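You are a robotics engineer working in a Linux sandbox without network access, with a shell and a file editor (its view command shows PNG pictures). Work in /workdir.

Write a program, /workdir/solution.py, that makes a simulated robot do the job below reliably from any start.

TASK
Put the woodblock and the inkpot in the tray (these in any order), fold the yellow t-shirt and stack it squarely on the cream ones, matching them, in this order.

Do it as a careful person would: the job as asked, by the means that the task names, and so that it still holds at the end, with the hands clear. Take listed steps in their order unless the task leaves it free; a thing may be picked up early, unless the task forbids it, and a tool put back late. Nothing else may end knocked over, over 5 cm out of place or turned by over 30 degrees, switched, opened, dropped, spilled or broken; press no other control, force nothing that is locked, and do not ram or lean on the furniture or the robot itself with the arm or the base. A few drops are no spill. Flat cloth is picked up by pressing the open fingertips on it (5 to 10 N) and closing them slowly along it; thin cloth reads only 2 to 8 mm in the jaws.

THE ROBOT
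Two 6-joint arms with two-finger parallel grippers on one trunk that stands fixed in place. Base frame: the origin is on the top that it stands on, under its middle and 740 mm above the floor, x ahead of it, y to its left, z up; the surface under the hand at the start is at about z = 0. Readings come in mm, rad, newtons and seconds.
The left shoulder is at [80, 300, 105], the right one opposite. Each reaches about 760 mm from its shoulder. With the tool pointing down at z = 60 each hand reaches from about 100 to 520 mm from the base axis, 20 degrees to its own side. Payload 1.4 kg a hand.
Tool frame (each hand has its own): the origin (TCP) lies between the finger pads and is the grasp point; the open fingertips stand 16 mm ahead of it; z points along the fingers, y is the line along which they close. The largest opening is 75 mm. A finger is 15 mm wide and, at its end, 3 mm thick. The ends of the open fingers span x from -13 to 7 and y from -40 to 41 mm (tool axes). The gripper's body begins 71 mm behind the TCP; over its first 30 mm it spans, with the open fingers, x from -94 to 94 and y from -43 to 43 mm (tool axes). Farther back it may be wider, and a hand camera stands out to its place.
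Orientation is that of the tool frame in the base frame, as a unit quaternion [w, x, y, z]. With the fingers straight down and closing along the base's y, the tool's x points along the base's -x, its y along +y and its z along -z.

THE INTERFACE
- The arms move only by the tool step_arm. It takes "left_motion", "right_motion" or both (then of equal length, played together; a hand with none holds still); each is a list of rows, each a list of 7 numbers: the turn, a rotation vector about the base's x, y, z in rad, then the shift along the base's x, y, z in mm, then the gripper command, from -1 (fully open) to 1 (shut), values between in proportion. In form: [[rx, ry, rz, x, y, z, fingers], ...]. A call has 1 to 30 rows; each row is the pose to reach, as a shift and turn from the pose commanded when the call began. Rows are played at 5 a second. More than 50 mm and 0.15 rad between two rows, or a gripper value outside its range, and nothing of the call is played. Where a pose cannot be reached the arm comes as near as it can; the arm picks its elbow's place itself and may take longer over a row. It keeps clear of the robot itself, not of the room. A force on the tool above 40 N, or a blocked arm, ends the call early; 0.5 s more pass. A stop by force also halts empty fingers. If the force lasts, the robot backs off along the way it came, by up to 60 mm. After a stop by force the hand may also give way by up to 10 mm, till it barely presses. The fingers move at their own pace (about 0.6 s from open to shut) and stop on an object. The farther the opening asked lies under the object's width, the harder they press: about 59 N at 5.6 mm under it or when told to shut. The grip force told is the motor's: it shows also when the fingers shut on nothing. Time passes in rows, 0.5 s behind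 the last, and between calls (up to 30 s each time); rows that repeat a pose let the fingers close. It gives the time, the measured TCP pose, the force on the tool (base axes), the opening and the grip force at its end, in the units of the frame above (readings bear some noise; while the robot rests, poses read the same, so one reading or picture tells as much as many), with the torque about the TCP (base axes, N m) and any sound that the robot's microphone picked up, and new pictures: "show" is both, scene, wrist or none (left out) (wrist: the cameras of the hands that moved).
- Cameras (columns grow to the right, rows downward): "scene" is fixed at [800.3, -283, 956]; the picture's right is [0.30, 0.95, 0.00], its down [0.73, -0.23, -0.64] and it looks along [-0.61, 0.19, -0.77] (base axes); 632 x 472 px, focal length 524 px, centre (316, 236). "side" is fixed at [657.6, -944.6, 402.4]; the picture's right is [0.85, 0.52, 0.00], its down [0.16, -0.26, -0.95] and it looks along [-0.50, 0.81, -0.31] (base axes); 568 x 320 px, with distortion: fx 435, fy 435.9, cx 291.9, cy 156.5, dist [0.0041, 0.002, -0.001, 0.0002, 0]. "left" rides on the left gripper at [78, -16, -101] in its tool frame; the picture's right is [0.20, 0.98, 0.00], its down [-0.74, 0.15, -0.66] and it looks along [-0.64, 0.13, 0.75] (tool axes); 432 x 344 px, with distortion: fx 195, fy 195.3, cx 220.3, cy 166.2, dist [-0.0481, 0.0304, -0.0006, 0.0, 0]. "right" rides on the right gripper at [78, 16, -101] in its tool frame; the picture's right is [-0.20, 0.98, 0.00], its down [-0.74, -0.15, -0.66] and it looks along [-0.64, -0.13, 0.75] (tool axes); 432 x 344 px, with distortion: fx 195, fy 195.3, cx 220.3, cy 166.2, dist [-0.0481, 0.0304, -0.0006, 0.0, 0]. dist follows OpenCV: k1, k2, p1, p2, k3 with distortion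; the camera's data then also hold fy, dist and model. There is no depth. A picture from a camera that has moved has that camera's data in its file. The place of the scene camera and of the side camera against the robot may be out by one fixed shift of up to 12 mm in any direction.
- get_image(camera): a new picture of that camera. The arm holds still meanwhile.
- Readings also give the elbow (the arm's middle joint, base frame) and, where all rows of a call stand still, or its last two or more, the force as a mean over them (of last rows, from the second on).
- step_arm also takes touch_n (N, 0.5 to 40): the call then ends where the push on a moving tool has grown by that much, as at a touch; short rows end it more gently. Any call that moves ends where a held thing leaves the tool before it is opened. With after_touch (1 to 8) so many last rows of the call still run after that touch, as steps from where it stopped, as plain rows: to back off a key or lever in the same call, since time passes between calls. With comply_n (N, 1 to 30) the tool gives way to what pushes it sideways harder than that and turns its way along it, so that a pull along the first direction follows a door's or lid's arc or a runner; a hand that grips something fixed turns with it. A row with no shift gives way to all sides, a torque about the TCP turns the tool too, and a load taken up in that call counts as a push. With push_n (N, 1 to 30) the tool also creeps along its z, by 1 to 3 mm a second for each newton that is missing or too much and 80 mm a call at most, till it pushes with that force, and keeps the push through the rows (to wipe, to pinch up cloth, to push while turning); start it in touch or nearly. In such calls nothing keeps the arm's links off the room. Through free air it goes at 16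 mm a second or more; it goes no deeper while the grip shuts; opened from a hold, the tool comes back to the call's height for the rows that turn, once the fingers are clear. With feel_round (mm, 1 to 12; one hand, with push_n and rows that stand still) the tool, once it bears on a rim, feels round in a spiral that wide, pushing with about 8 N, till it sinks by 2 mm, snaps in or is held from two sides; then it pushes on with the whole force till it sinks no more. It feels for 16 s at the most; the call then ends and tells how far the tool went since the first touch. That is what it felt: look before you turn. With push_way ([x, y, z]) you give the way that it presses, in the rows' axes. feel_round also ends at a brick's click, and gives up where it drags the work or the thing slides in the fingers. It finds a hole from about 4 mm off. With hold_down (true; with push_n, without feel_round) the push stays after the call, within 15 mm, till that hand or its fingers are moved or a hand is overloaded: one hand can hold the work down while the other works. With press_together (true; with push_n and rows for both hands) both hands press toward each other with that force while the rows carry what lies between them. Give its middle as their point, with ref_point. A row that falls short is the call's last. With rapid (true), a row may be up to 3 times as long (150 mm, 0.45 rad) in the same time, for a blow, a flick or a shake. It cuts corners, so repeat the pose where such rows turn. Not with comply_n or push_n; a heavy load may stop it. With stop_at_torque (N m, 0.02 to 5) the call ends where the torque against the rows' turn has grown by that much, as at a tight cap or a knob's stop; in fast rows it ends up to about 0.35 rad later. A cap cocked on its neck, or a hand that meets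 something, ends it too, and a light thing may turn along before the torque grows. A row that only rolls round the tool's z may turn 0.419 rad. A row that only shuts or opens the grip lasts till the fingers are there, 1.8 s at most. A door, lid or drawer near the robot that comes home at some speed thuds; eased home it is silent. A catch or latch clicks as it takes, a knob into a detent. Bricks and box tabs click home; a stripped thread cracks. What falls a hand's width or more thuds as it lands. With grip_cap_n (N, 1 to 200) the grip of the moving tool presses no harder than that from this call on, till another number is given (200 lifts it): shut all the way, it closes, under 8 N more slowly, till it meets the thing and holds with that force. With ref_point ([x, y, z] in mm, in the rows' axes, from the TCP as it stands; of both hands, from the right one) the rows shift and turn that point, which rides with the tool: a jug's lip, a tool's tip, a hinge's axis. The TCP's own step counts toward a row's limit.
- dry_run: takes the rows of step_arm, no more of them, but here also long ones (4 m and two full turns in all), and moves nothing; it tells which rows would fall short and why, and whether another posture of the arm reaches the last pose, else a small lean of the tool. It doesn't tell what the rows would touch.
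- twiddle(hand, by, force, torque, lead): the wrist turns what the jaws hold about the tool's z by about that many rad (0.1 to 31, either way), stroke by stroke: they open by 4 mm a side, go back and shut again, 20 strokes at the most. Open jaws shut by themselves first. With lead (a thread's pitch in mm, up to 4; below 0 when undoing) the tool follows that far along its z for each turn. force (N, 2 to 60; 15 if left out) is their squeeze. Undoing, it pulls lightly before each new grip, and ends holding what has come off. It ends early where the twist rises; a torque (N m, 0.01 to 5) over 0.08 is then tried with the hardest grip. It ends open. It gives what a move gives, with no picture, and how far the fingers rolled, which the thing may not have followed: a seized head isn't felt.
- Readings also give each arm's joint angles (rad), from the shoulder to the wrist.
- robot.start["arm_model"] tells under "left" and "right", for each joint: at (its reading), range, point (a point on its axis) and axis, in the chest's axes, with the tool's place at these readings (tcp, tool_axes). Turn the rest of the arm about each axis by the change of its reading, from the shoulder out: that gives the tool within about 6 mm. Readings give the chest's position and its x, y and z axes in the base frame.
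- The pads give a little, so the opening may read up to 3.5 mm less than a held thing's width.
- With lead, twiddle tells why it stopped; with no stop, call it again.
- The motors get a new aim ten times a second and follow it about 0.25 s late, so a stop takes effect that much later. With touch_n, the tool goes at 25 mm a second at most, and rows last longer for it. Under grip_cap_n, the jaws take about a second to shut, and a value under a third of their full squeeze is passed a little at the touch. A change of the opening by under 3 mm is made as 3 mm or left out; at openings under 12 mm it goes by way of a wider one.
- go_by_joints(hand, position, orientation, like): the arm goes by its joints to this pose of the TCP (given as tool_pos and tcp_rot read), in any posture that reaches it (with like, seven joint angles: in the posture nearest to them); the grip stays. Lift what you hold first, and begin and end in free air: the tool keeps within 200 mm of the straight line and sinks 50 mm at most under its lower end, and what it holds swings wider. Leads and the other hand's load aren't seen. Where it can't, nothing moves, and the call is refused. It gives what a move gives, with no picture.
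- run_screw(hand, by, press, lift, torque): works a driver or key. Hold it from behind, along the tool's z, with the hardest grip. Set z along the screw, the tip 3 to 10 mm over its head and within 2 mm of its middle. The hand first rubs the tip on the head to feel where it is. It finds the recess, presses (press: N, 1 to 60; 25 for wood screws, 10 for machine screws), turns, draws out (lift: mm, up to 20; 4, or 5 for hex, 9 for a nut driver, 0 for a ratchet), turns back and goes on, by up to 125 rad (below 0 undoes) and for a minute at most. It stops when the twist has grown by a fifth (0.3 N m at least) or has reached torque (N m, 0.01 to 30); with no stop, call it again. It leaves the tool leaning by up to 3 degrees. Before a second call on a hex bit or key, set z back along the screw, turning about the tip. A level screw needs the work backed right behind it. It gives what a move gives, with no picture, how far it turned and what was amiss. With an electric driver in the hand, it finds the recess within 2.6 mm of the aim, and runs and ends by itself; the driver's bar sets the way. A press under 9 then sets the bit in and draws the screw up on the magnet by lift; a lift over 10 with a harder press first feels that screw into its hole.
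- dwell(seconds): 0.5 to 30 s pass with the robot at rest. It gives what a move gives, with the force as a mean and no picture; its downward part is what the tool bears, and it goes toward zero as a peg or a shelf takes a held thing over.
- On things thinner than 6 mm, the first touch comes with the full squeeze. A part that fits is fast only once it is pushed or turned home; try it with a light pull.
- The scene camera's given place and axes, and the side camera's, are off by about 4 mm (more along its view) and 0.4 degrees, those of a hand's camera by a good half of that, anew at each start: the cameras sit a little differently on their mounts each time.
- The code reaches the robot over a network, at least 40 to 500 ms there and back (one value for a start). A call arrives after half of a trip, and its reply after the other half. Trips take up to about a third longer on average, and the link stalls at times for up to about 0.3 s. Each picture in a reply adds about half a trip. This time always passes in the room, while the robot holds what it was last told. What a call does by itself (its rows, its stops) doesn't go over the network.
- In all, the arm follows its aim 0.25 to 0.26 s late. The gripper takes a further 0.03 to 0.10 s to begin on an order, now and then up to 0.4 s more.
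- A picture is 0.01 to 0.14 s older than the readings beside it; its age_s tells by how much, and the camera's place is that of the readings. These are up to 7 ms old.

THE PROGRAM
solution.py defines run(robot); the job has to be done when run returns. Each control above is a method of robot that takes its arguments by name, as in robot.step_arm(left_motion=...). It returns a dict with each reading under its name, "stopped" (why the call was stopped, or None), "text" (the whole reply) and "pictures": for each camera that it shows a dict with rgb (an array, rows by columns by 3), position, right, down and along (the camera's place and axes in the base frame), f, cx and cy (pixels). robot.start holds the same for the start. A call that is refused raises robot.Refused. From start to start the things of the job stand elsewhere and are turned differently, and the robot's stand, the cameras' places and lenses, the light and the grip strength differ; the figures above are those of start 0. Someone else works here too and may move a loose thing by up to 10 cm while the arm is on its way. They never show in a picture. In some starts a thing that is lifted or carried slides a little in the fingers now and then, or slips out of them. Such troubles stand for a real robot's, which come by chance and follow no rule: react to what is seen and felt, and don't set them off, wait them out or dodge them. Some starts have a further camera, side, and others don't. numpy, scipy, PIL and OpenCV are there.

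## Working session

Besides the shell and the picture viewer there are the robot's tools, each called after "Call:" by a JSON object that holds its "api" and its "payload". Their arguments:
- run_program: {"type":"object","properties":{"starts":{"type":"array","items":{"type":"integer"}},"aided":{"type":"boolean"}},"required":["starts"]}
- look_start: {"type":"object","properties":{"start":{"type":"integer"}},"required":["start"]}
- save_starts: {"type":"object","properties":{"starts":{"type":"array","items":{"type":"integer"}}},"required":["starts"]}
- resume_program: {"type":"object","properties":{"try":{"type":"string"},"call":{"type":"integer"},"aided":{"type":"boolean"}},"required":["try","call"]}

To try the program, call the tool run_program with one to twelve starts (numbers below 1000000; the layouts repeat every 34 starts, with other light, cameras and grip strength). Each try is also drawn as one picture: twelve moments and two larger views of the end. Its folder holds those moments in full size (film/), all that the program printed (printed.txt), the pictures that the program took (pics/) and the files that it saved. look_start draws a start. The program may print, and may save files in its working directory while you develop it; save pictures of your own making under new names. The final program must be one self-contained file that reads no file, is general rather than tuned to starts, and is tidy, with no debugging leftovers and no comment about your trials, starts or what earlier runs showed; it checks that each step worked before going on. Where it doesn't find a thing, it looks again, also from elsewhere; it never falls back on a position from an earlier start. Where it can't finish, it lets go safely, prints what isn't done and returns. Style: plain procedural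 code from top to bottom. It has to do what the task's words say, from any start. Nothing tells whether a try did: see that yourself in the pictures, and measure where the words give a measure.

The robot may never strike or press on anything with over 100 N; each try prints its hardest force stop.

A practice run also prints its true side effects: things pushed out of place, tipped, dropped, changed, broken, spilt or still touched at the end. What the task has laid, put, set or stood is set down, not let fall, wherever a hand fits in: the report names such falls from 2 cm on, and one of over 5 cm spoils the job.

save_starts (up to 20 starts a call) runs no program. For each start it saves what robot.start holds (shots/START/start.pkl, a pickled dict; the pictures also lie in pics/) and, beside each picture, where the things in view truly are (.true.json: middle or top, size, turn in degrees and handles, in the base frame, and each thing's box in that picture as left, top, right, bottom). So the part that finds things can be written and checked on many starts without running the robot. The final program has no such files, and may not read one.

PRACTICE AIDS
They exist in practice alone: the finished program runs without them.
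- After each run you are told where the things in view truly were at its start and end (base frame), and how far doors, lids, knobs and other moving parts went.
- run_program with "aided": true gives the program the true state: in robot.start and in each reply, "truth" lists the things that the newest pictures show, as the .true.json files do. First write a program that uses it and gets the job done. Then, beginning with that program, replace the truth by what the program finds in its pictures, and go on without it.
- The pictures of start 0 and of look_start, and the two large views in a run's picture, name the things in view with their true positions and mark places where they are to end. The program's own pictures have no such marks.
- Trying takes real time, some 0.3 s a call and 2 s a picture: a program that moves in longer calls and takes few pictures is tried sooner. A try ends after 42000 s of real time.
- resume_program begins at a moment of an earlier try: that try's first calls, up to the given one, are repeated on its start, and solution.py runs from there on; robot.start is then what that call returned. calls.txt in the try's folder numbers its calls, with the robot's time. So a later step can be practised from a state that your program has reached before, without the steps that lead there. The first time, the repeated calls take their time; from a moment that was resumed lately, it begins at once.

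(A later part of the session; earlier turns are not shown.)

```bash
cd /workdir && cat dev/t27.py; python3 dev/t27.py 15 239 246 267 257 261 248 2>&1 | cut -c1-230
```

```text
"""pushes: start/end tip in the board's frame"""
import sys;sys.path.insert(0,'/workdir/dev')
from ctx import *
np.set_printoptions(precision=0,suppress=True,linewidth=200,legacy='1.25')
run=int(sys.argv[1]);g=prog();globals().update({k:v for k,v in g.items() if k not in("run","at","pose")})
for i in map(int,sys.argv[2:]):
    L=util.log(run,i);B=None
    for k,e in enumerate(L):
        B0=B
        for x in e['r'].get('truth') or []:
            if x['name']=='stock board': B=np.array([*x['centre'][:2],(x['yaw']+45)%90-45])
        if 'push_board' in e['tag'] and e['args'].get('push_n'):
            h=[h for h in HANDS if h+'_motion' in e['args']][0]
            at(g,run,i,k-1);a=tip_of(h);aa=np.array(attitude_of(h));m=np.array(e['args'][h+'_motion'])[:,3:6]
            at(g,run,i,k);b=tip_of(h)
            print(i,k,h,'att',aa,np.array(attitude_of(h)),'start',in_frame(B0,a),'%.0f'%a[2],'far cmd',in_frame(B,a+m[np.linalg.norm(m,axis=1).argmax()]),'end cmd',in_frame(B,a+m[-1]),'end',in_frame(B,b),'%.0f'%b[2],'yaw %.0f %.0f'%(B0[2],B[2]),np.array(now[h+'_force']),now['stopped'])
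239 20 left att [ 71. -10.  -0.] [ 71. -12.  -1.] start [  1. 182.] 16 far cmd [ 22. 110.] end cmd [ 22. 138.] end [ 22. 125.] 1 yaw -19 -20 [-3. -2.  2.] None
239 46 left att [ 70. -20.  -0.] [ 70. -21.  -1.] start [-11. 163.] 10 far cmd [ -2. 102.] end cmd [ -2. 130.] end [ -1. 124.] 4 yaw -20 -20 [-2. -2.  2.] None
239 78 right att [71. 30.  0.] [71. 32. -1.] start [ -11. -153.] 7 far cmd [-27.  -6.] end cmd [-33. -33.] end [-28. -25.] 13 yaw -20 -8 [2. 4. 2.] None
239 83 left att [-109.  -10.    1.] [-110.  -12.    1.] start [ -14. -165.] 11 far cmd [ -17. -114.] end cmd [ -17. -142.] end [ -19. -129.] 2 yaw -8 -19 [-0.  3.  3.] None
246 20 left att [ 90. -19.  -0.] [ 91. -22.  -1.] start [  6. 154.] 12 far cmd [ -0. 111.] end cmd [  0. 139.] end [ -1. 130.] 5 yaw 0 1 [-2. -2.  2.] None
246 25 right att [90. 30. -0.] [90. 33. -1.] start [   2. -168.] 12 far cmd [ -1. -95.] end cmd [  -1. -123.] end [   1. -111.] 9 yaw 1 0 [1. 2. 2.] None
246 51 left att [ 90. -20.  -0.] [ 90. -23.  -2.] start [-14. 157.] 11 far cmd [-22. 113.] end cmd [-19. 141.] end [-13. 129.] 8 yaw 0 5 [ 2. -1.  2.] None
246 56 right att [-90. -20.   1.] [-89. -22.   3.] start [ -12. -162.] 9 far cmd [ -26. -111.] end cmd [ -27. -139.] end [ -16. -130.] 8 yaw 5 3 [1. 2. 4.] None
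246 87 right att [90. 30. -0.] [89. 29. -1.] start [ -17. -162.] 9 far cmd [-11. -76.] end cmd [ -11. -104.] end [  -8. -109.] 9 yaw 3 0 [1. 1. 2.] None
246 92 left att [-90. -10.  -0.] [-90. -12.  -1.] start [ -17. -178.] 11 far cmd [  -4. -111.] end cmd [  -3. -139.] end [  -6. -127.] -1 yaw 0 -2 [-1.  2.  3.] None
267 20 left att [ 92. -10.  -0.] [ 92. -11.  -2.] start [  2. 174.] 16 far cmd [-50. 114.] end cmd [-50. 142.] end [-45. 135.] 0 yaw 2 2 [-0. -2.  3.] None
267 46 left att [-89.  30.  -0.] [-90.  33.   1.] start [  0. 159.] 8 far cmd [ -6. 104.] end cmd [ -7. 131.] end [  0. 117.] 7 yaw 2 -1 [ 1. -2.  3.] None
267 76 right att [92. 30. -0.] [93. 34. -2.] start [  -2. -159.] 10 far cmd [ -14. -105.] end cmd [ -13. -133.] end [  -7. -114.] 8 yaw -2 0 [1. 3. 4.] None
267 81 left att [-88. -10.   1.] [-87. -11.   2.] start [  -4. -164.] 15 far cmd [  -4. -111.] end cmd [  -3. -139.] end [   1. -127.] 2 yaw 0 1 [-1.  3.  3.] None
257 20 left att [ 85. -20.  -1.] [ 85. -22.  -2.] start [-11. 151.] 9 far cmd [-14. 114.] end cmd [-12. 142.] end [ -8. 132.] 5 yaw -5 -1 [ 0. -2.  2.] None
257 25 right att [85. 30.  0.] [86. 32. -1.] start [  -9. -169.] 11 far cmd [-25. -93.] end cmd [ -26. -121.] end [ -21. -113.] 12 yaw -1 -2 [2. 4. 2.] None
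257 30 right att [84. 30. -0.] [85. 31. -1.] start [ -12. -169.] 11 far cmd [-25. -93.] end cmd [ -26. -121.] end [ -24. -115.] 13 yaw -2 -2 [0. 1. 1.] None
257 35 right att [84. 30. -0.] [86. 31. -1.] start [ -12. -170.] 11 far cmd [-25. -93.] end cmd [ -26. -121.] end [ -22. -114.] 12 yaw -2 -2 [-1.  0.  4.] None
257 40 right att [84. 30. -0.] [85. 31. -1.] start [ -13. -171.] 11 far cmd [-25. -93.] end cmd [ -26. -121.] end [ -21. -116.] 12 yaw -2 -2 [0. 2. 1.] None
257 45 right att [84. 30.  0.] [85. 33. -1.] start [ -13. -170.] 11 far cmd [-11. -89.] end cmd [ -12. -117.] end [  -9. -104.] 16 yaw -2 -2 [2. 3. 2.] None
257 50 left att [-95.  -9.   1.] [-95. -11.  -0.] start [  -9. -173.] 15 far cmd [  -8. -106.] end cmd [  -8. -134.] end [ -11. -124.] 2 yaw -2 -4 [-1.  2.  1.] None
261 20 left att [ 81. -20.  -1.] [ 81. -22.  -1.] start [-18. 154.] 10 far cmd [-14. 112.] end cmd [-11. 140.] end [ -8. 131.] -0 yaw -9 -4 [ 0. -2.  3.] None
261 25 right att [81. 30.  0.] [81. 32. -1.] start [ -17. -166.] 9 far cmd [ -20. -110.] end cmd [ -21. -138.] end [ -17. -129.] 4 yaw -4 -8 [1. 1. 2.] None
261 77 right att [81. 30. -0.] [82. 33. -1.] start [ -13. -159.] 11 far cmd [ -15. -104.] end cmd [ -14. -132.] end [ -11. -120.] 6 yaw -8 -10 [2. 3. 1.] None
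248 24 left att [ 97. -20.  -1.] [ 98. -22.  -1.] start [-10. 146.] 12 far cmd [-33. 100.] end cmd [-27. 127.] end [-28. 118.] 6 yaw 8 19 [-1. -3.  1.] None
248 29 right att [97. 30. -1.] [98. 34. -5.] start [ -16. -175.] 10 far cmd [ -63. -106.] end cmd [ -68. -134.] end [ -49. -119.] 13 yaw 19 17 [2. 4. 3.] None
248 34 right att [97. 30. -0.] [98. 34. -5.] start [ -17. -173.] 9 far cmd [ -63. -106.] end cmd [ -68. -134.] end [ -45. -122.] 14 yaw 17 17 [2. 4. 3.] None
248 39 right att [97. 30. -0.] [98. 33. -5.] start [ -18. -174.] 10 far cmd [ -63. -106.] end cmd [ -68. -134.] end [ -46. -122.] 13 yaw 17 17 [3. 3. 3.] None
248 44 right att [97. 30. -0.] [98. 33. -5.] start [ -18. -175.] 9 far cmd [ -63. -106.] end cmd [ -68. -134.] end [ -46. -123.] 13 yaw 17 17 [2. 2. 2.] None
248 49 left att [-83.  -9.   1.] [-83. -10.   1.] start [ -15. -172.] 16 far cmd [-16. -97.] end cmd [ -19. -125.] end [ -14. -118.] 3 yaw 17 12 [-2.  0.  0.] None
248 54 left att [-82. -19.   1.] [-83. -20.   1.] start [ -14. -177.] 14 far cmd [-16. -97.] end cmd [ -19. -125.] end [ -19. -122.] 5 yaw 12 12 [-1.  3.  1.] None
248 59 left att [-83. -19.   1.] [-83. -20.   1.] start [ -14. -179.] 11 far cmd [-16. -97.] end cmd [ -19. -125.] end [ -15. -120.] 5 yaw 12 12 [-1.  2.  0.] None
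248 64 left att [-83. -20.   1.] [-82. -15.   3.] start [ -15. -178.] 10 far cmd [-16. -97.] end cmd [ -19. -125.] end [ -10. -139.] 6 yaw 12 12 [0. 0. 0.] stopped in row 9 (left hand): the force on the tool passed its limit at 40
248 69 left att [-82. -19.   1.] [-82. -15.   3.] start [ -12. -177.] 11 far cmd [-16. -97.] end cmd [ -19. -125.] end [  -9. -130.] 6 yaw 12 12 [ 0.  1. -0.] stopped in row 9 (left hand): the force on the tool passed its limit at
```

```bash
cd /workdir && cat dev/t31.py; python3 dev/t31.py 15 239 246 267 261 250 242 269 251 238 245 2>&1 | cut -c1-260; grep -h STOP runs/015_*/printed.txt | cut -c1-200
```

```text
"""take_side calls: poses, gaps"""
import sys;sys.path.insert(0,'/workdir/dev')
from t9 import *
for i in map(int,sys.argv[2:]):
    L=util.log(run,i);n=[n for n,e in enumerate(L) if any(x[0]=='lengths' for x in e.get('notes',[]))][0];col=[x for x in L[n]['notes'] if x[0]=='lengths'][0][2];print(i,col)
    for m in range(n,len(L)):
        e=L[m]
        if not e['tag'].startswith(('take_side','fold_sides')) or 'left_tool_pos' not in e['r']: continue
        at(g,run,i,m);a,b=balls_of('left'),balls_of('right');d=np.linalg.norm(a[:,None]-b,axis=-1)-RADII[:,None]-RADII;k=np.unravel_index(d.argmin(),d.shape)
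        print('  ',m,e['tag'][-7:],len(e['args'].get('left_motion') or e['args'].get('right_motion')),' '.join('%s %s %.0f %s %.1f'%(h[0],in_frame(col,tip_of(h)),tip_of(h)[2],np.array(attitude_of(h)),now[h+'_grip_width']) for h in HANDS),'gap %.0f'%d.min(),k,[l[:150] for l in e['r']['text'].split('\n') if 'reach' in l],{h[0]:max(v) for h,v in (e['strain'] or {}).items()})
239 [230.  21. -18.]
   49 ar_view 4 l [-33. 167.] 169 [-30.  15. -10.] 74.5 r [  35. -164.] 169 [45. 15. -0.] 33.9 gap 203 (4, 5) [] {'l': 0.0, 'r': 0.0}
   50 e.hover 6 l [195.  98.] 81 [-18.  15.   0.] 59.8 r [ 156. -289.] 172 [-0. 15. -0.] 33.9 gap 263 (10, 5) [] {'l': 0.0, 'r': 0.0}
   51 e.pinch 3 l [202.  94.] 59 [-18.  15.  -0.] 59.8 r [ 156. -289.] 172 [-0. 15. -0.] 33.9 gap 263 (10, 5) [] {'l': 0.0}
   52 e.pinch 6 l [206.  90.] 54 [-18.  18.  -1.] 7.7 r [ 156. -289.] 172 [-0. 15. -0.] 33.9 gap 262 (10, 5) [] {}
   53 e.hover 8 l [205.  91.] 60 [-19.  20. -49.] 6.6 r [79. 99.] 120 [-12.  27.   6.] 60.2 gap 18 (13, 10) ['left hand out of reach, approached as far as the arm can: row 7 (row 7: the arm would meet the other arm; short by 1.0 mm and 0.052 rad)', 'right hand
   54 e.pinch 5 l [205.  91.] 60 [-19.  20. -49.] 6.6 r [80. 98.] 120 [-12.  27.   6.] 60.2 gap 19 (13, 10) ['right hand out of reach, approached as far as the arm can: row 1 (row 1: the arm would meet the other arm; short by 10.0 mm and 0.087 rad)'] {'r': 0.1
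   55 e.pinch 6 l [205.  91.] 60 [-19.  20. -49.] 6.6 r [80. 97.] 96 [-13.  27.   6.] 0.0 gap 23 (13, 10) [] {}
   56 .let_go 4 l [206.  91.] 60 [-19.  20. -49.] 6.6 r [78. 97.] 103 [-12.  27.   6.] 60.2 gap 21 (13, 10) ['right hand out of reach, approached as far as the arm can: row 3 (row 3: the arm would meet the other arm; short by 7.0 mm and 0.0 rad)'] {}
   57 e.pinch 4 l [205.  91.] 60 [-19.  20. -55.] 6.6 r [85. 93.] 60 [-13.  30.   1.] 60.2 gap 32 (12, 10) [] {'r': 0.2, 'l': 0.6}
   58 e.pinch 6 l [206.  91.] 60 [-19.  20. -55.] 6.6 r [88. 95.] 55 [-13.  32.   2.] 6.3 gap 34 (8, 1) [] {}
   59 s.carry 13 l [213. 109.] 381 [-19.  41. -72.] 6.6 r [97. 90.] 382 [-12.  15.  62.] 6.3 gap 75 (8, 0) [] {'l': 1.2, 'r': 0.8}
   61 s.carry 7 l [216. -63.] 216 [-20.  20. -60.] 6.6 r [ 91. -69.] 215 [-13.   5.  35.] 5.9 gap 62 (2, 5) [] {'l': 1.1, 'r': 0.4}
   63 s.carry 6 l [218.  92.] 67 [-18.  18. -46.] 6.3 r [92. 94.] 76 [-13.  35.   0.] 4.5 gap 22 (13, 10) [] {'l': 0.9, 'r': 1.1}
   64 s.carry 1 l [220. 101.] 66 [-20.  21. -45.] 6.6 r [ 93. 102.] 67 [-14.  35.   0.] 4.5 gap 26 (13, 10) [] {'l': 0.8, 'r': 1.0}
   65 .let_go 4 l [222. 123.] 105 [-21.  23. -44.] 24.1 r [ 76. 101.] 96 [-13.  35.   0.] 24.1 gap 14 (15, 10) ['right hand out of reach, approached as far as the arm can: row 4 (row 4: the arm would meet the other arm; short by 5.0 mm and 0.0 rad)'] {}
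246 [289. -22.   5.]
   59 ar_view 4 l [ 21. 321.] 169 [  0.  15. -10.] 75.0 r [ -55. -164.] 169 [30. 15. 10.] 75.0 gap 388 (2, 5) [] {'l': 0.0, 'r': 0.0}
   60 e.hover 6 l [196.  94.] 83 [ 5. 15. -0.] 60.0 r [ -55. -164.] 169 [30. 15. 10.] 75.0 gap 227 (8, 5) [] {'l': 0.0}
   61 e.pinch 3 l [205.  94.] 57 [ 5. 15.  0.] 60.0 r [ -55. -164.] 169 [30. 15. 10.] 75.0 gap 240 (8, 5) [] {'l': 0.1}
   62 e.pinch 6 l [209.  88.] 53 [ 5. 18. -2.] 6.1 r [ -55. -164.] 169 [30. 15. 10.] 75.0 gap 243 (11, 5) [] {}
   63 e.hover 6 l [208.  89.] 58 [  4.   4. -42.] 3.8 r [79. 94.] 86 [ 5. 25. -0.] 60.0 gap 27 (8, 5) [] {'r': 0.4, 'l': 0.6}
   64 e.pinch 3 l [208.  91.] 61 [  4.   5. -56.] 3.6 r [68. 97.] 58 [ 5. 25.  0.] 60.0 gap 38 (8, 5) [] {'r': 0.1, 'l': 0.5}
   65 e.pinch 6 l [209.  91.] 60 [  4.   5. -56.] 3.6 r [ 73. 101.] 56 [ 5. 28.  2.] 6.1 gap 39 (8, 5) [] {}
   66 s.carry 13 l [220. 111.] 375 [  6.  31. -71.] 3.8 r [79. 91.] 379 [ 5. 14. 72.] 3.6 gap 85 (8, 0) [] {'l': 1.0, 'r': 0.9}
   68 s.carry 7 l [217. -62.] 217 [  2.  20. -56.] 3.6 r [ 75. -71.] 216 [ 6.  6. 46.] 3.6 gap 82 (8, 0) [] {'l': 0.9, 'r': 0.6}
   70 s.carry 6 l [223.  89.] 75 [  3.   4. -50.] 3.6 r [78. 98.] 82 [ 4. 26.  1.] 3.6 gap 38 (8, 5) [] {'l': 0.6, 'r': 0.5}
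   71 s.carry 1 l [225. 103.] 64 [  3.   6. -51.] 3.6 r [ 79. 103.] 63 [ 4. 25.  0.] 3.6 gap 38 (8, 5) [] {'l': 0.4, 'r': 0.5}
   72 .let_go 4 l [227. 126.] 101 [  3.   6. -50.] 23.8 r [ 63. 103.] 99 [ 5. 24. -1.] 23.6 gap 58 (8, 5) [] {}
267 [326. -70.  -0.]
   49 ar_view 4 l [-118.  526.] 169 [45. 15.  1.] 74.8 r [ -75. -119.] 170 [30. 15. 10.] 34.4 gap 405 (15, 5) [] {'l': 0.0, 'r': 0.0}
   50 e.hover 10 l [202.  92.] 84 [-0. 36. -0.] 59.6 r [ -34. -229.] 170 [-0. 15. 10.] 34.4 gap 255 (10, 5) [] {'l': 0.1, 'r': 0.0}
   51 e.pinch 3 l [196.  96.] 64 [-0. 36. -1.] 59.6 r [ -34. -229.] 170 [-0. 15. 10.] 34.4 gap 257 (10, 5) [] {'l': 0.0}
   52 e.pinch 6 l [204.  85.] 61 [ 0. 39. -4.] 4.4 r [ -34. -229.] 170 [-0. 15. 10.] 34.4 gap 254 (10, 5) [] {}
   53 e.hover 7 l [204.  89.] 61 [ -5.  27. -50.] 4.4 r [82. 92.] 84 [-0. 20.  0.] 60.4 gap 31 (2, 5) [] {'r': 0.5, 'l': 0.9}
   54 e.pinch 3 l [203.  89.] 60 [ -5.  20. -54.] 4.4 r [78. 96.] 57 [-1. 20. -0.] 60.4 gap 32 (8, 1) [] {'r': 0.1, 'l': 0.6}
   55 e.pinch 6 l [203.  89.] 60 [ -5.  20. -54.] 4.4 r [82. 97.] 54 [-1. 22.  1.] 6.6 gap 32 (8, 1) [] {}
   56 s.carry 13 l [206. 114.] 383 [ -3.  38. -73.] 4.2 r [85. 91.] 384 [-1. 14. 73.] 6.4 gap 86 (8, 0) [] {'l': 1.4, 'r': 1.0}
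   58 s.carry 7 l [208. -60.] 211 [ -6.  25. -75.] 4.2 r [ 83. -69.] 214 [ 0.  6. 51.] 6.2 gap 79 (0, 1) [] {'l': 1.0, 'r': 0.7}
   60 s.carry 6 l [215.  92.] 78 [ -6.  15. -56.] 4.2 r [ 82. 100.] 82 [-2. 26.  1.] 6.2 gap 46 (8, 1) [] {'l': 0.8, 'r': 0.4}
   61 s.carry 1 l [214. 101.] 62 [ -6.  15. -56.] 4.2 r [ 83. 103.] 63 [-1. 25. -0.] 6.2 gap 48 (8, 5) [] {'l': 0.5, 'r': 0.4}
   62 .let_go 4 l [212. 125.] 96 [ -5.  15. -55.] 23.6 r [ 68. 102.] 93 [-0. 23. -2.] 24.4 gap 59 (8, 5) [] {}
261 [288. -10.  -7.]
   49 ar_view 7 l [-61. 192.] 172 [-30.  16.   5.] 34.3 r [ -15. -452.] 174 [-45.  15.   5.] 34.3 gap 374 (10, 15) [] {'l': 0.0, 'r': 0.0}
   50 e.hover 6 l [195. 100.] 83 [-7. 25.  0.] 60.1 r [ -15. -452.] 174 [-45.  15.   5.] 34.3 gap 382 (15, 15) [] {'l': 0.0}
   51 e.pinch 3 l [194.  93.] 59 [-7. 25. -0.] 60.1 r [ -15. -452.] 174 [-45.  15.   5.] 34.3 gap 380 (15, 15) [] {'l': 0.0}
   52 e.pinch 6 l [202.  93.] 54 [-6. 29. -1.] 8.2 r [ -15. -451.] 173 [-45.  15.   5.] 34.3 gap 380 (15, 15) [] {}
   53 e.hover 10 l [202.  91.] 54 [ -8.  11. -48.] 7.4 r [76. 97.] 86 [-7. 30.  1.] 60.5 gap 24 (13, 10) [] {'r': 0.4, 'l': 0.7}
   54 e.pinch 3 l [201.  91.] 54 [ -8.   9. -50.] 7.0 r [69. 94.] 58 [-7. 31.  0.] 60.5 gap 34 (8, 5) [] {'r': 0.1, 'l': 0.5}
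   55 e.pinch 6 l [202.  91.] 54 [ -8.  10. -50.] 7.0 r [74. 94.] 55 [-7. 33.  1.] 6.6 gap 34 (8, 5) [] {}
   56 s.carry 13 l [212. 113.] 380 [ -6.  40. -72.] 7.0 r [75. 96.] 386 [-4.  9. 73.] 6.2 gap 73 (8, 0) [] {'l': 1.3, 'r': 0.8}
   58 s.carry 8 l [217. -60.] 215 [ -9.  21. -65.] 7.0 r [ 81. -71.] 210 [-5. -0. 41.] 5.9 gap 76 (0, 5) [] {'l': 1.1, 'r': 0.6}
   60 s.carry 6 l [215.  98.] 76 [ -8.  15. -50.] 6.6 r [77. 92.] 78 [-6. 35.  0.] 5.9 gap 43 (13, 10) [] {'l': 0.7, 'r': 0.7}
   61 s.carry 1 l [217. 107.] 64 [ -8.  16. -50.] 6.6 r [ 79. 106.] 65 [-6. 35.  0.] 5.9 gap 38 (13, 10) [] {'l': 0.5, 'r': 0.7}
   62 .let_go 4 l [213. 127.] 96 [ -7.  15. -50.] 23.8 r [ 63. 108.] 98 [-6. 35. -0.] 24.2 gap 32 (15, 10) [] {}
250 [243. -24.   3.]
   38 ar_view 7 l [ 19. 211.] 173 [-30.  11.  -0.] 34.4 r [  -1. -166.] 174 [30. 15.  5.] 34.0 gap 230 (4, 5) [] {'l': 0.1, 'r': 0.0}
   39 e.hover 6 l [204.  91.] 77 [3. 9. 0.] 60.4 r [  -0. -167.] 174 [30. 15.  5.] 34.0 gap 206 (8, 5) [] {'l': 0.0}
   40 e.pinch 2 l [211.  92.] 59 [ 3. 10. -0.] 60.4 r [  -0. -167.] 174 [30. 15.  5.] 34.0 gap 217 (8, 5) [] {'l': 0.0}
   41 e.pinch 6 l [213.  89.] 55 [ 3. 12. -2.] 6.8 r [  -0. -167.] 174 [30. 15.  5.] 34.0 gap 220 (8, 5) [] {}
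   42 e.hover 6 l [212.  93.] 61 [  3.   4. -47.] 6.8 r [79. 97.] 83 [ 3. 20.  0.] 60.0 gap 28 (8, 5) [] {'r': 0.3, 'l': 0.5}
   43 e.pinch 3 l [211.  91.] 63 [  2.   5. -61.] 7.2 r [ 71. 100.] 56 [ 3. 20.  0.] 60.0 gap 36 (8, 5) [] {'r': 0.1, 'l': 0.5}
   44 e.pinch 6 l [211.  90.] 63 [  2.   5. -61.] 7.0 r [ 74. 100.] 53 [ 3. 22.  1.] 7.2 gap 36 (8, 5) [] {}
   45 s.carry 13 l [218. 107.] 389 [  4.  22. -71.] 6.4 r [78. 93.] 383 [ 3. 10. 67.] 6.8 gap 85 (8, 0) [] {'l': 0.9, 'r': 0.7}
   47 s.carry 8 l [218. -68.] 213 [  1.  10. -56.] 6.4 r [ 71. -66.] 216 [ 4.  5. 36.] 6.6 gap 74 (8, 1) [] {'l': 0.8, 'r': 0.6}
   49 s.carry 6 l [221.  88.] 72 [  3.  -1. -55.] 6.4 r [72. 97.] 77 [ 3. 20.  1.] 6.4 gap 38 (8, 5) [] {'l': 0.5, 'r': 0.3}
   50 s.carry 1 l [221. 100.] 65 [  2.   0. -56.] 6.4 r [ 72. 106.] 64 [ 3. 20.  0.] 6.6 gap 37 (8, 5) [] {'l': 0.5, 'r': 0.3}
   51 .let_go 4 l [225. 121.] 98 [  2.   1. -56.] 23.6 r [ 61. 107.] 102 [ 4. 19. -0.] 23.6 gap 58 (15, 10) [] {}
242 [289. -32.  -0.]
   49 ar_view 7 l [-38. 220.] 174 [-31.  15.   5.] 34.0 r [ -38. -157.] 172 [30. 15.  5.] 34.2 gap 225 (4, 5) [] {'l': 0.0, 'r': 0.0}
   50 e.hover 6 l [214.  99.] 84 [ 1. 25.  0.] 60.0 r [  -1. -267.] 168 [-0. 15.  5.] 34.2 gap 294 (10, 5) [] {'l': 0.0, 'r': 0.0}
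   51 e.pinch 3 l [208. 100.] 54 [ 1. 24.  0.] 59.8 r [  -0. -267.] 169 [-0. 15.  5.] 34.2 gap 293 (10, 5) [] {'l': 0.0}
   52 e.pinch 6 l [215.  93.] 51 [ 1. 28. -2.] 5.2 r [  -0. -267.] 170 [-0. 15.  5.] 34.2 gap 292 (10, 5) [] {}
   53 e.hover 8 l [215.  95.] 60 [ -1.   5. -43.] 5.0 r [79. 91.] 82 [ 1. 20. -0.] 60.1 gap 27 (8, 5) [] {'r': 0.3, 'l': 0.5}
   54 e.pinch 3 l [214.  97.] 63 [ -2.   5. -55.] 5.0 r [89. 91.] 59 [ 0. 21.  1.] 60.1 gap 39 (8, 5) [] {'r': 0.1, 'l': 0.5}
   55 e.pinch 6 l [215.  96.] 63 [ -2.   5. -55.] 5.0 r [91. 88.] 50 [ 0. 22.  1.] 2.7 gap 38 (8, 5) [] {}
   56 .let_go 4 l [215.  96.] 63 [ -2.   5. -55.] 5.0 r [79. 91.] 69 [ 0. 20.  1.] 59.5 gap 47 (8, 5) [] {}
   57 e.pinch 2 l [215.  96.] 63 [ -2.   5. -55.] 5.0 r [97. 93.] 58 [ 0. 20. -0.] 59.7 gap 34 (8, 5) [] {'r': 0.1, 'l': 0.5}
   58 e.pinch 6 l [215.  96.] 63 [ -2.   5. -55.] 5.0 r [99. 87.] 51 [ 1. 21. -0.] 3.3 gap 35 (8, 5) [] {}
   59 .let_go 4 l [215.  96.] 63 [ -2.   5. -55.] 5.0 r [89. 92.] 74 [ 0. 20.  0.] 60.1 gap 46 (8, 5) [] {}
   60 e.pinch 2 l [215.  95.] 63 [ -2.   5. -55.] 5.0 r [113.  91.] 56 [ 0. 20. -0.] 60.1 gap 34 (8, 3) [] {'r': 0.2, 'l': 0.5}
   61 e.pinch 6 l [216.  95.] 63 [ -2.   5. -55.] 5.0 r [112.  86.] 51 [ 0. 21. -0.] 5.5 gap 36 (8, 5) [] {}
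   62 s.carry 13 l [203. 113.] 374 [  0.  34. -71.] 3.3 r [112.  93.] 382 [-1. 13. 73.] 5.2 gap 67 (0, 0) [] {'l': 1.0, 'r': 1.1}
   64 s.carry 7 l [215. -59.] 213 [ -3.  20. -60.] 3.3 r [103. -74.] 214 [ 2.  6. 46.] 5.2 gap 67 (0, 1) [] {'l': 0.8, 'r': 0.7}
   66 s.carry 6 l [215.  96.] 73 [ -1.   8. -50.] 3.1 r [104.  92.] 84 [-0. 30.  1.] 3.6 gap 40 (8, 3) [] {'l': 0.6, 'r': 0.6}
   67 s.carry 2 l [217. 104.] 69 [ -3.  11. -51.] 3.1 r [104. 102.] 64 [-0. 30.  1.] 3.6 gap 33 (8, 5) [] {'l': 0.4, 'r': 0.6}
   68 .let_go 4 l [223. 131.] 98 [ -2.  12. -49.] 24.4 r [ 84. 101.] 94 [ 1. 28. -1.] 24.4 gap 53 (8, 5) [] {}
269 [252.  13.  21.]
   39 ar_view 7 l [ 61. 163.] 171 [-30.  16.  -0.] 33.9 r [ -90. -135.] 174 [45. 15.  5.] 33.9 gap 188 (4, 5) [] {'l': 0.0, 'r': 0.0}
   40 e.hover 6 l [196.  88.] 86 [21. -0.  0.] 59.9 r [ -90. -135.] 174 [44. 15.  5.] 33.9 gap 220 (8, 5) [] {'l': 0.0}
   41 e.pinch 3 l [203.  83.] 59 [21.  0. -0.] 59.9 r [ -90. -135.] 174 [44. 15.  5.] 33.9 gap 230 (8, 5) [] {'l': 0.0}
   42 e.pinch 6 l [202.  83.] 50 [21.  1. -1.] 7.6 r [ -90. -135.] 174 [44. 15.  5.] 33.9 gap 233 (8, 5) [] {}
   43 e.hover 6 l [201.  82.] 53 [ 22. -17. -36.] 6.7 r [ 76. 107.] 80 [22. 25.  1.] 59.9 gap 19 (8, 5) [] {'r': 0.7, 'l': 0.9}
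   44 e.pinch 3 l [201.  82.] 54 [ 22. -21. -35.] 6.7 r [ 78. 106.] 68 [21. 26.  1.] 59.9 gap 21 (8, 5) [] {'r': 0.5, 'l': 0.8}
   45 e.pinch 6 l [201.  81.] 53 [ 22. -20. -35.] 4.8 r [ 83. 114.] 65 [21. 28.  3.] 6.7 gap 19 (8, 5) [] {}
   46 s.carry 13 l [211. 104.] 388 [ 24.   9. -66.] 4.5 r [82. 94.] 378 [24. 24. 70.] 6.4 gap 96 (8, 0) [] {'l': 0.8, 'r': 0.9}
   48 s.carry 8 l [209. -70.] 219 [ 21.   1. -46.] 4.5 r [ 84. -59.] 211 [23. 10. 45.] 6.4 gap 70 (2, 5) [] {'l': 0.6, 'r': 0.7}
   50 s.carry 6 l [211.  86.] 75 [ 23. -19. -40.] 4.5 r [ 85. 110.] 82 [21. 31.  1.] 6.4 gap 29 (15, 10) [] {'l': 0.5, 'r': 0.7}
   51 s.carry 1 l [212.  97.] 62 [ 23. -20. -40.] 4.5 r [ 84. 114.] 71 [22. 31.  0.] 6.4 gap 29 (15, 10) [] {'l': 0.5, 'r': 0.7}
   52 .let_go 4 l [221. 114.] 100 [ 24. -21. -40.] 23.5 r [ 62. 116.] 95 [23. 28. -1.] 24.1 gap 26 (15, 10) [] {}
251 [251.  26.  -1.]
   42 ar_view 7 l [ -1. 162.] 173 [-30.  15.   0.] 34.3 r [-126. -542.] 171 [-75.  16.   5.] 34.3 gap 363 (4, 15) [] {'l': 0.1, 'r': 0.0}
   43 e.hover 6 l [201.  98.] 86 [-0. 10.  1.] 60.2 r [-126. -543.] 171 [-75.  16.   5.] 34.3 gap 381 (15, 15) [] {'l': 0.0}
   44 e.pinch 3 l [204.  95.] 56 [-1. 10.  0.] 60.2 r [-126. -543.] 171 [-75.  16.   5.] 34.3 gap 381 (15, 15) [] {'l': 0.0}
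   45 e.pinch 6 l [206.  92.] 50 [-0. 12. -1.] 6.6 r [-126. -542.] 171 [-75.  16.   5.] 34.3 gap 381 (15, 15) [] {}
   46 e.hover 12 l [207.  90.] 55 [ -1.   5. -37.] 6.3 r [79. 81.] 139 [ 3. 34.  6.] 59.8 gap 42 (14, 10) ['right hand out of reach, approached as far as the arm can: row 10 (row 10: the arm would meet the other arm; short by 16.0 mm and 0.017 rad)'] {'r': 0.2
   47 e.pinch 6 l [207.  90.] 55 [ -1.   5. -40.] 5.9 r [80. 82.] 139 [ 3. 34.  6.] 59.8 gap 44 (14, 10) ['right hand out of reach, approached as far as the arm can: row 1 (row 1: the arm would meet the other arm; short by 13.0 mm and 0.052 rad)'] {'r': 0.0, '
   48 e.pinch 6 l [207.  90.] 55 [ -1.   5. -40.] 5.9 r [81. 80.] 116 [ 3. 34.  6.] 0.0 gap 46 (15, 10) [] {}
   49 .let_go 4 l [207.  90.] 55 [ -1.   5. -40.] 5.9 r [68. 77.] 159 [ 3. 34.  6.] 60.2 gap 41 (14, 10) [] {}
   50 e.pinch 6 l [208.  91.] 58 [ -1.   5. -56.] 5.9 r [84. 96.] 68 [ 3. 31.  1.] 60.2 gap 38 (15, 10) [] {'r': 0.1, 'l': 0.5}
   51 e.pinch 6 l [209.  91.] 58 [ -1.   6. -56.] 5.9 r [ 87. 107.] 62 [ 2. 33.  4.] 6.6 gap 37 (15, 10) [] {}
   52 s.carry 13 l [214. 113.] 380 [  0.  30. -71.] 6.3 r [91. 81.] 378 [ 6. 16. 70.] 6.3 gap 92 (8, 0) [] {'l': 1.0, 'r': 0.9}
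   54 s.carry 7 l [215. -60.] 216 [ -2.  15. -55.] 6.3 r [ 92. -69.] 211 [ 3.  6. 41.] 6.3 gap 68 (2, 5) [] {'l': 0.8, 'r': 0.6}
   56 s.carry 6 l [220.  95.] 77 [ -0.  10. -50.] 5.9 r [89. 97.] 82 [ 2. 35.  1.] 5.9 gap 38 (8, 5) [] {'l': 0.5, 'r': 0.7}
   57 s.carry 1 l [220. 105.] 63 [ -1.  10. -51.] 6.3 r [ 90. 102.] 68 [ 2. 36.  0.] 6.3 gap 38 (15, 10) [] {'l': 0.4, 'r': 0.7}
   58 .let_go 4 l [224. 127.] 97 [ -1.  11. -50.] 23.8 r [ 70. 102.] 99 [ 3. 34. -1.] 23.4 gap 26 (15, 10) [] {}
238 [236.  -3.  -3.]
   41 ar_view 10 l [  4. 191.] 172 [-30.  16.   5.] 34.4 r [ -14. -142.] 172 [45. 15.  5.] 34.0 gap 177 (10, 10) [] {'l': 0.0, 'r': 0.0}
   42 e.hover 6 l [234.  90.] 74 [-2. 19.  1.] 60.2 r [  63. -295.] 170 [ 0. 15.  5.] 34.0 gap 300 (10, 5) [] {'l': 0.0, 'r': 0.0}
   43 e.pinch 2 l [222.  88.] 64 [-2. 21. -0.] 60.2 r [  63. -295.] 170 [ 0. 15.  5.] 34.0 gap 294 (10, 5) [] {'l': 0.0}
   44 e.pinch 6 l [226.  82.] 60 [-2. 23. -2.] 5.7 r [  63. -295.] 170 [ 0. 15.  5.] 34.0 gap 292 (10, 5) [] {}
   45 e.hover 9 l [223.  87.] 61 [ -2.  10. -51.] 5.1 r [ 77. 101.] 85 [-2. 25.  0.] 60.0 gap 34 (13, 10) [] {'r': 0.2, 'l': 0.6}
   46 e.pinch 3 l [223.  87.] 62 [ -3.  10. -60.] 5.1 r [ 83. 106.] 59 [-2. 25.  0.] 60.0 gap 36 (8, 5) [] {'r': 0.2, 'l': 0.6}
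   47 e.pinch 6 l [223.  87.] 61 [ -3.  10. -60.] 5.1 r [ 86. 104.] 57 [-2. 27.  1.] 5.7 gap 38 (8, 5) [] {}
   48 s.carry 13 l [219. 108.] 393 [ -1.  28. -72.] 4.9 r [ 73. 105.] 390 [-1.  9. 68.] 3.6 gap 70 (8, 0) [] {'l': 1.1, 'r': 0.7}
   50 s.carry 8 l [219. -67.] 221 [ -4.  11. -61.] 4.9 r [ 72. -58.] 211 [-1.  4. 36.] 3.4 gap 72 (8, 1) [] {'l': 1.0, 'r': 0.5}
   52 s.carry 6 l [222.  88.] 72 [ -2.  10. -55.] 4.9 r [ 72. 104.] 77 [-2. 30.  0.] 3.4 gap 39 (15, 10) [] {'l': 0.6, 'r': 0.6}
   53 s.carry 1 l [220. 101.] 65 [ -3.  10. -56.] 4.9 r [ 74. 113.] 64 [-2. 30. -0.] 3.4 gap 39 (8, 5) [] {'l': 0.5, 'r': 0.6}
   54 .let_go 4 l [216. 123.] 96 [ -2.   9. -55.] 23.6 r [ 63. 114.] 102 [-1. 30. -0.] 24.3 gap 32 (15, 10) [] {}
245 [268.  -7.   0.]
   39 ar_view 7 l [-18. 194.] 172 [-30.  15.   5.] 33.5 r [ -18. -184.] 173 [30. 15.  5.] 34.3 gap 226 (4, 5) [] {'l': 0.0, 'r': 0.0}
   40 e.hover 6 l [208.  86.] 85 [ 1. 15. -0.] 60.5 r [ -18. -184.] 173 [30. 15.  5.] 34.3 gap 219 (8, 5) [] {'l': 0.0}
   41 e.pinch 3 l [196.  85.] 59 [ 1. 15. -0.] 60.5 r [ -18. -184.] 173 [30. 15.  5.] 34.3 gap 218 (11, 10) [] {'l': 0.0}
   42 e.pinch 6 l [200.  76.] 55 [ 1. 18. -3.] 7.2 r [ -18. -184.] 173 [30. 15.  5.] 34.3 gap 218 (11, 5) [] {}
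   43 e.hover 6 l [196.  79.] 50 [ -1.  -1. -45.] 6.8 r [ 75. 104.] 131 [ 6. 30.  5.] 60.3 gap 34 (14, 10) ['right hand out of reach, approached as far as the arm can: row 4 (row 4: the arm would meet the other arm; short by 3.0 mm and 0.0 rad)'] {'r': 0.6, 'l
   44 e.pinch 5 l [195.  81.] 51 [ -1.  -1. -60.] 6.8 r [ 78. 108.] 68 [ 6. 26.  1.] 60.3 gap 36 (13, 10) [] {'r': 0.2, 'l': 0.8}
   45 e.pinch 6 l [195.  81.] 51 [ -1.  -1. -60.] 6.6 r [ 81. 109.] 63 [ 6. 28.  2.] 4.5 gap 36 (8, 1) [] {}
   46 s.carry 13 l [210. 103.] 393 [  0.  28. -72.] 6.8 r [ 84. 101.] 384 [ 6. 24. 67.] 4.3 gap 67 (8, 0) [] {'l': 1.2, 'r': 0.8}
   48 s.carry 8 l [205. -75.] 215 [ -2.  11. -65.] 6.8 r [ 84. -59.] 214 [ 6. 10. 41.] 4.3 gap 63 (0, 1) [] {'l': 1.0, 'r': 0.6}
   50 s.carry 6 l [210.  81.] 74 [ -1.  -1. -59.] 6.8 r [ 83. 106.] 79 [ 5. 30.  1.] 4.2 gap 32 (15, 10) [] {'l': 0.7, 'r': 0.6}
   51 s.carry 1 l [209.  93.] 63 [ -2.   0. -60.] 6.8 r [ 88. 113.] 67 [ 5. 30. -0.] 4.2 gap 30 (15, 10) [] {'l': 0.8, 'r': 0.8}
   52 .let_go 4 l [209. 116.] 95 [ -1.  -0. -60.] 24.1 r [ 73. 113.] 100 [ 6. 30. -1.] 24.2 gap 29 (15, 10) [] {}
STOP take_side.hover None ['left hand out of reach, approached as far as the arm can: row 7 (row 7: the arm would meet the other arm; short by 1.0 m', 'right hand out of reach, approached as far as th
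STOP take_side.pinch None ['right hand out of reach, approached as far as the arm can: row 1 (row 1: the arm would meet the other arm; short by 10.0']
STOP take_side.let_go None ['right hand out of reach, approached as far as the arm can: row 3 (row 3: the arm would meet the other arm; short by 7.0 ']
STOP fold_sides.let_go None ['right hand out of reach, approached as far as the arm can: row 4 (row 4: the arm would meet the other arm; short by 5.0 ']
STOP halve.carry None ['right hand out of reach, approached as far as the arm can: row 16 (row 16: joint 4 at its end (1 is at the shoulder); sh']
STOP take_side.hover None ['right hand out of reach, approached as far as the arm can: row 4 (row 4: the arm would meet the other arm; short by 3.0 ']
STOP stow.pick_up None ['left hand out of reach, approached as far as the arm can: row 11 (row 11: the arm is stretched; short by 49.0 mm and 0.2']
STOP slide_board.push_board stopped in row 9 (left hand): the force on the tool passed its limit at 40 N (the readings are from after the stop); the commanded pose is now the measured one []
STOP slide_board.push_board stopped in row 9 (left hand): the force on the tool passed its limit at 40 N (the readings are from after the stop); the commanded pose is now the measured one []
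STOP take_side.hover None ['right hand out of reach, approached as far as the arm can: row 10 (row 10: the arm would meet the other arm; short by 16']
STOP take_side.pinch None ['right hand out of reach, approached as far as the arm can: row 1 (row 1: the arm would meet the other arm; short by 13.0']
```

```bash
cd /workdir && cat dev/sim.py | head -120; cat dev/piles.py | tail -12
```

```text
"""stand-in robot: kinematics, lag, the local cloth and flat-shaded pictures"""
import sys,os,pickle,json,time,numpy as np,cv2
sys.path.insert(0,'/workdir/dev')
import util,kin,lab,cloth
from lab import HANDS as LH,A3,tick,boxtris,X,V,at
from kin import Rot,Rz
HS=('left','right')
np.set_printoptions(precision=1,suppress=True,linewidth=200,legacy='1.25');COLS=int(os.environ.get('COLS',8))
CLOTH=not os.environ.get('NOCLOTH')
class Sim:
    class Refused(Exception): pass
    def __init__(s,i,g):
        s.g=g;s.s0=util.start(i);s.T=util.things(i);s.t=0;s.n=0;s.i=i;s.ims=[];s.dragged=False;s.held={};s.worst={}
        s.c={h:(np.array(s.s0[h+'_tool_pos']),Rot.from_quat(np.roll(s.s0[h+'_tcp_rot'],-1)).as_matrix(),75.) for h in HS}
        b=s.T['stock board'];p=s.T['cream1'];s.front=480 if b['centre'][0]<310 else 530 if b['centre'][0]<355 else 580
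        cloth.material(*[(15,.5,.6),(13,.8,.4),(17,.4,.8)][int(os.environ.get('MAT',0))])
        lab.world(s.front,(*p['centre'][:2],p['yaw']-90));s.err=np.random.RandomState(i).randn(3)*[6,6,2]
        cloth.flat(np.array(s.T['yellow t-shirt']['centre'][:2])-[100,0],0);c=X[:,:2].mean(0);X[:,:2]=c+(X[:,:2]-c)*.5
        for h in LH.values(): h['at']=[]
        s.start=s.rep(['scene','left','right'])
    def balls(s,h): p,R,_=s.c[h];return s.g['arm_shape'](h,p+16*R[:,2],R)[1]
    def picture(s,name):
        c={k:v for k,v in s.s0['pictures'][name].items() if k!='rgb'};H,W=s.s0['pictures'][name]['rgb'].shape[:2]
        if name in HS:
            p,R,_=s.c[name];p0=np.array(s.s0[name+'_tool_pos']);R0=Rot.from_quat(np.roll(s.s0[name+'_tcp_rot'],-1)).as_matrix();M=R@R0.T
            c.update(position=p+M@(c['position']-p0),**{k:M@c[k] for k in('right','down','along')})
        c['dist']=None;t=dict(c);t['position']=c['position']+(s.err if name=='scene' else 0)
        def project(A): d=A-t['position'];z=d@t['along'];return np.c_[util.proj(t,A),np.where(z>5,1/np.maximum(z,1),-1)]
        B=[]
        for n,col in(('stock board',(205,170,120)),('cream1',(235,230,215)),('cream0',(235,230,215)),('tray',(70,100,160)),('inkpot',(50,110,75)),('woodblock',(205,165,115))):
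            x=s.T[n];B+=[boxtris(np.array(x['centre']),np.array([20.3,5.5,20]),a,col) for a in range(0,180,30)] if n=='inkpot' else [boxtris(np.array(x['centre']),np.array(x['size'])/2,x['yaw'],col)]
        im,m,z=cloth.draw(project,t['position'],W,H,(np.vstack([b[0] for b in B]),np.vstack([b[1] for b in B])))
        v,u=np.mgrid[:H,:W];ray=((u-t['cx'])/t['f'])[...,None]*t['right']+((v-t['cy'])/t.get('fy',t['f']))[...,None]*t['down']+t['along']
        P=t['position']+ray*(t['position'][2]/np.maximum(-ray[...,2],1e-3))[...,None];im[~m]=np.where((P[...,0]<s.front)[...,None],(132,142,126),(110,75,50))[~m]
        for h in HS:
            if h==name: continue
            for b,r in zip(s.balls(h),s.g['RADII']):
                q=project(b[None])[0]
                if q[2]>0: im[((u-q[0])**2+(v-q[1])**2<(r*t['f']*q[2])**2)&(z<q[2])]=(55,55,58)
        c['rgb']=np.clip(im,0,255).astype(np.uint8);return c
    def rep(s,cams=(),text=''):
        r=dict(time_s=s.t,stopped=None,text=text,pictures={c:s.picture(c) for c in cams})
        for h,(p,R,w) in s.c.items():
            r[h+'_tool_pos']=list(p);r[h+'_tcp_rot']=list(np.roll(Rot.from_matrix(R).as_quat(),1));r[h+'_force']=[0,0,0];r[h+'_mean force']=[0,0,0]
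            r[h+'_grip_width']=max(w,min(s.T[s.held[h][0]]['size'][:2])-2 if h in s.held else (4.2 if 'side' in str(s.g.get('TAG')) else 2.6) if LH[h[0]]['at'] or not(CLOTH and s.dragged) else 0)
        y=s.T['yellow t-shirt']
        if s.dragged:
            rect=cv2.boxPoints(cv2.minAreaRect(X[:,:2].astype(np.float32)))
            y=dict(name=y['name'],centre=X[:,:3].mean(0).tolist(),own_corners=[at(*a).round().tolist() for a in((440,-166),(440,166),(165,205),(165,-205))],neck=((at(0,60)+at(0,-60)+at(12,0))/3).tolist(),top_z=float(X[:,2].max()),corners=[[*map(float,q),0] for q in rect])
        r['truth']=[x for n,x in s.T.items() if n!='yellow t-shirt']+[y]
        if 'scene' in cams or 'side' in cams: tg=s.g.get('TAG',[s.n])[0];hang=any(H['at'] for H in LH.values());lab.shot('',('x' if 'sides' in tg else 'y') if hang else 't',520);s.ims.append((tg,lab.IMS[-1] if 'scene' in cams and s.dragged else None))
        return r
    def get_image(s,camera): s.t+=.3;return s.rep([camera])
    def dry_run(s,**k): return s.rep()
    def grab(s,h,p,R,w):
        z0=p[2]+16*R[2,2];c0=p+16*R[:,2];H=LH[h[0]];J=[];ex=R[:,0]*[1,1,0];ex/=np.linalg.norm(ex);ey=R[:,1];up=A3(0,0,1)
        for x in(-6,5):
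            for k in(-1,0,1):
                c=c0+x*ex+k*w/2*ey;hs=cloth.hits(c);n=len(hs)
                for j,(z,t,wt) in enumerate(hs):
                    cur=A3(c[0],c[1],z);m=n-1-j;q1=c0+x*ex+(k*(1.6+2.2*m)*ey+(1.5+2*m)*up if k else (w/2-1+2.2*m)*up);qp=c+(1.2+2.1*m)*up
                    a=[t,wt,R.T@(cur-p),cur];H['at'].append(a);J.append((a,a[2].copy(),R.T@(q1-p),R.T@(qp-p),k))
        return J
    def step_arm(s,left_motion=None,right_motion=None,rapid=False,push_n=None,show='none',**kw):
        s.n+=1;M={h:m for h,m in zip(HS,(left_motion,right_motion)) if m};n=len(left_motion or right_motion);text='';tag=s.g.get('TAG',[s.n])[0]
        assert all(len(m)==n for m in M.values()) and 1<=n<=30 and not(rapid and push_n)
        seq={}
        for h,m in M.items():
            p0,R0,w0=s.c[h];seq[h]=[s.c[h]];k=3 if rapid else 1
            for row in m:
                p=p0+row[3:6];R=Rot.from_rotvec(row[:3]).as_matrix()@R0;lp,lR,_=seq[h][-1]
                assert np.linalg.norm(p-lp)<=50*k and Rot.from_matrix(R@lR.T).magnitude()<=.15*k and abs(row[6])<=1,(h,tag,np.linalg.norm(p-lp),Rot.from_matrix(R@lR.T).magnitude(),row[6])
                q,mg=kin.ik(h,p,R)
                if mg<0: s.worst[tag,h,'unreach']=min(s.worst.get((tag,h,'unreach'),0),round(mg,2))
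                dq=np.abs(q-kin.ik(h,lp,lR)[0]).max()
                if dq>.62: s.worst[tag,h,'jump']=max(s.worst.get((tag,h,'jump'),0),round(dq,2))
                seq[h].append((p,R,37.5*(1-row[6])))
        for k in range(1,n+1):
            for h in M: s.c[h]=seq[h][k]
            d=s.g['gap'](s.balls('left'),s.g['RADII'],s.balls('right'),s.g['RADII'])
            if d<15: s.worst[tag,'gap']=min(s.worst.get((tag,'gap'),99),round(d))
        live=CLOTH and s.dragged
        for h in M:
            p,R,w=s.c[h];tip=p+16*R[:,2]
            if h in s.held:
                nm,off,dy=s.held[h];s.T[nm]['centre']=(tip+R@off).tolist();s.T[nm]['yaw']=dy+np.degrees(np.arctan2(R[1,1],R[0,1]))
                if w>20: del s.held[h];s.T[nm]['centre'][2]=10+s.T[nm]['size'][2]/2
            elif w<1 and not push_n and seq[h][0][2]>20:
                for nm in('inkpot','woodblock'):
                    if np.linalg.norm(tip-s.T[nm]['centre'])<30: s.held[h]=(nm,R.T@(s.T[nm]['centre']-tip),s.T[nm]['yaw']-np.degrees(np.arctan2(R[1,1],R[0,1])))
        if push_n and s.c[h][2]>70:
            d=s.c[h][0]-seq[h][0][0];d[2]=0;d*=1-30/np.linalg.norm(d)
            for nm in('stock board','cream1','cream0','tray','inkpot','woodblock'): s.T[nm]['centre']=(s.T[nm]['centre']+d).tolist()
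            p=s.T['cream1'];lab.world(s.front,(*p['centre'][:2],p['yaw']-90))
            if s.dragged: X[:,:3]+=d
        elif push_n:
            J=[]
            for h in M:
                p,R,w=s.c[h];p=p.copy();p[2]=-16*R[2,2]+(48 if s.g['in_frame'](np.array([*s.T['cream1']['centre'][:2],0]),p).__abs__().max()<112 and abs(p[1]-s.T['cream1']['centre'][1])<105 else 0);s.c[h]=(p,R,w);LH[h[0]].update(p=p,R=R)
                if live and w<1: J+=s.grab(h,p,R,seq[h][0][2])
            for u in np.arange(1,7)/6*live:
                for a,q0,q1,qp,k in J: a[2][:]=q0+(qp-q0)*u
                if live: tick()
            for u in np.arange(1,25)/24*live:
                for a,q0,q1,qp,k in J: a[2][:]=qp+(q1-qp)*(u if k else np.sqrt(1-(1-u)**2))
                if live: tick()
        elif live and any(LH[h[0]]['at'] for h in HS):
            ts=np.clip((np.arange(1,6*n+16)[:,None]-np.arange(3,11))/6,0,n)
            for T in ts:
                for h in M:
                    p=np.mean([seq[h][min(int(t),n-1)][0]*(1-(t-min(int(t),n-1)))+seq[h][min(int(t),n-1)+1][0]*(t-min(int(t),n-1)) for t in T],0);t=T.mean();k=min(int(t),n-1)
                    R=Rot.from_rotvec(Rot.from_matrix(seq[h][k+1][1]@seq[h][k][1].T).as_rotvec()*(t-k)).as_matrix()@seq[h][k][1];LH[h[0]].update(p=p,R=R)
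                    if seq[h][k][2]>15: LH[h[0]]['at']=[]
                tick()
        if not s.dragged and 'right' in M and seq['right'][0][2]<1 and s.c['right'][2]>15:
            s.dragged=True;tip=s.c['right'][0];f='/tmp/dragged.npy'
            if not os.path.exists(f):
                lab.world(2000,(-900,0,0));cloth.flat((0,0),0);lab.wait(.5);lab.pinch((400,120,0),(400,-120,0));lab.go((340,100,170),(340,-100,170));lab.go((200,90,130),(200,-90,130));lab.go((130,70,50),(130,-100,50));lab.go((190,60,50),(190,-100,50));lab.let();lab.wait(1);lab.save(f);p=s.T['cream1'];lab.world(s.front,(*p['centre'][:2],p['yaw']-90))
            lab.load(f);X[:,:2]-=(at(0,56)+at(0,-56))[:2]/2;X[:,:3]=X[:,:3]@Rz(np.radians(-10)).T+[tip[0]-120,tip[1]-205,0]
        if 0:
PILES=[(359,42),(431,231),(401,40),(430,-12),(412,34),(415,97),(362,-27),(394,28),(453,308),(339,78),(421,364),(409,147),(366,27),(382,62),(368,34),(388,93),(370,-19),(353,-2),(373,79),(410,190),(364,-21),(342,5),(389,-15),(433,110),(404,100),(398,7),(387,58),(371,-3),(378,4),(463,376),(370,-3),(356,91),(407,36),(402,20)]
def truepile(): b=TRUTH['cream1'];return np.array([*b['centre'][:2],b['yaw']%180-90])
def layout(): c=TRUTH['cream1']['centre'] if 'cream1' in TRUTH else (0,0);return int(np.argmin([np.hypot(*np.subtract(p,c[:2])) for p in PILES]))
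def report(t):
    y=TRUTH['yellow t-shirt'];c=in_frame(truepile(),y['corners']);note(t,c.min(0),c.max(0),in_frame(truepile(),y['neck']),y['top_z']-48)
def views(pile):
    move({'right':swing('right',(300,-330,170),0,50)},600)
    for a,b in((40,-40),(-70,40)):
        p=placed(pile,a,b);move({'left':swing('left',(*p,170),0,75)},500,show='wrist')
```

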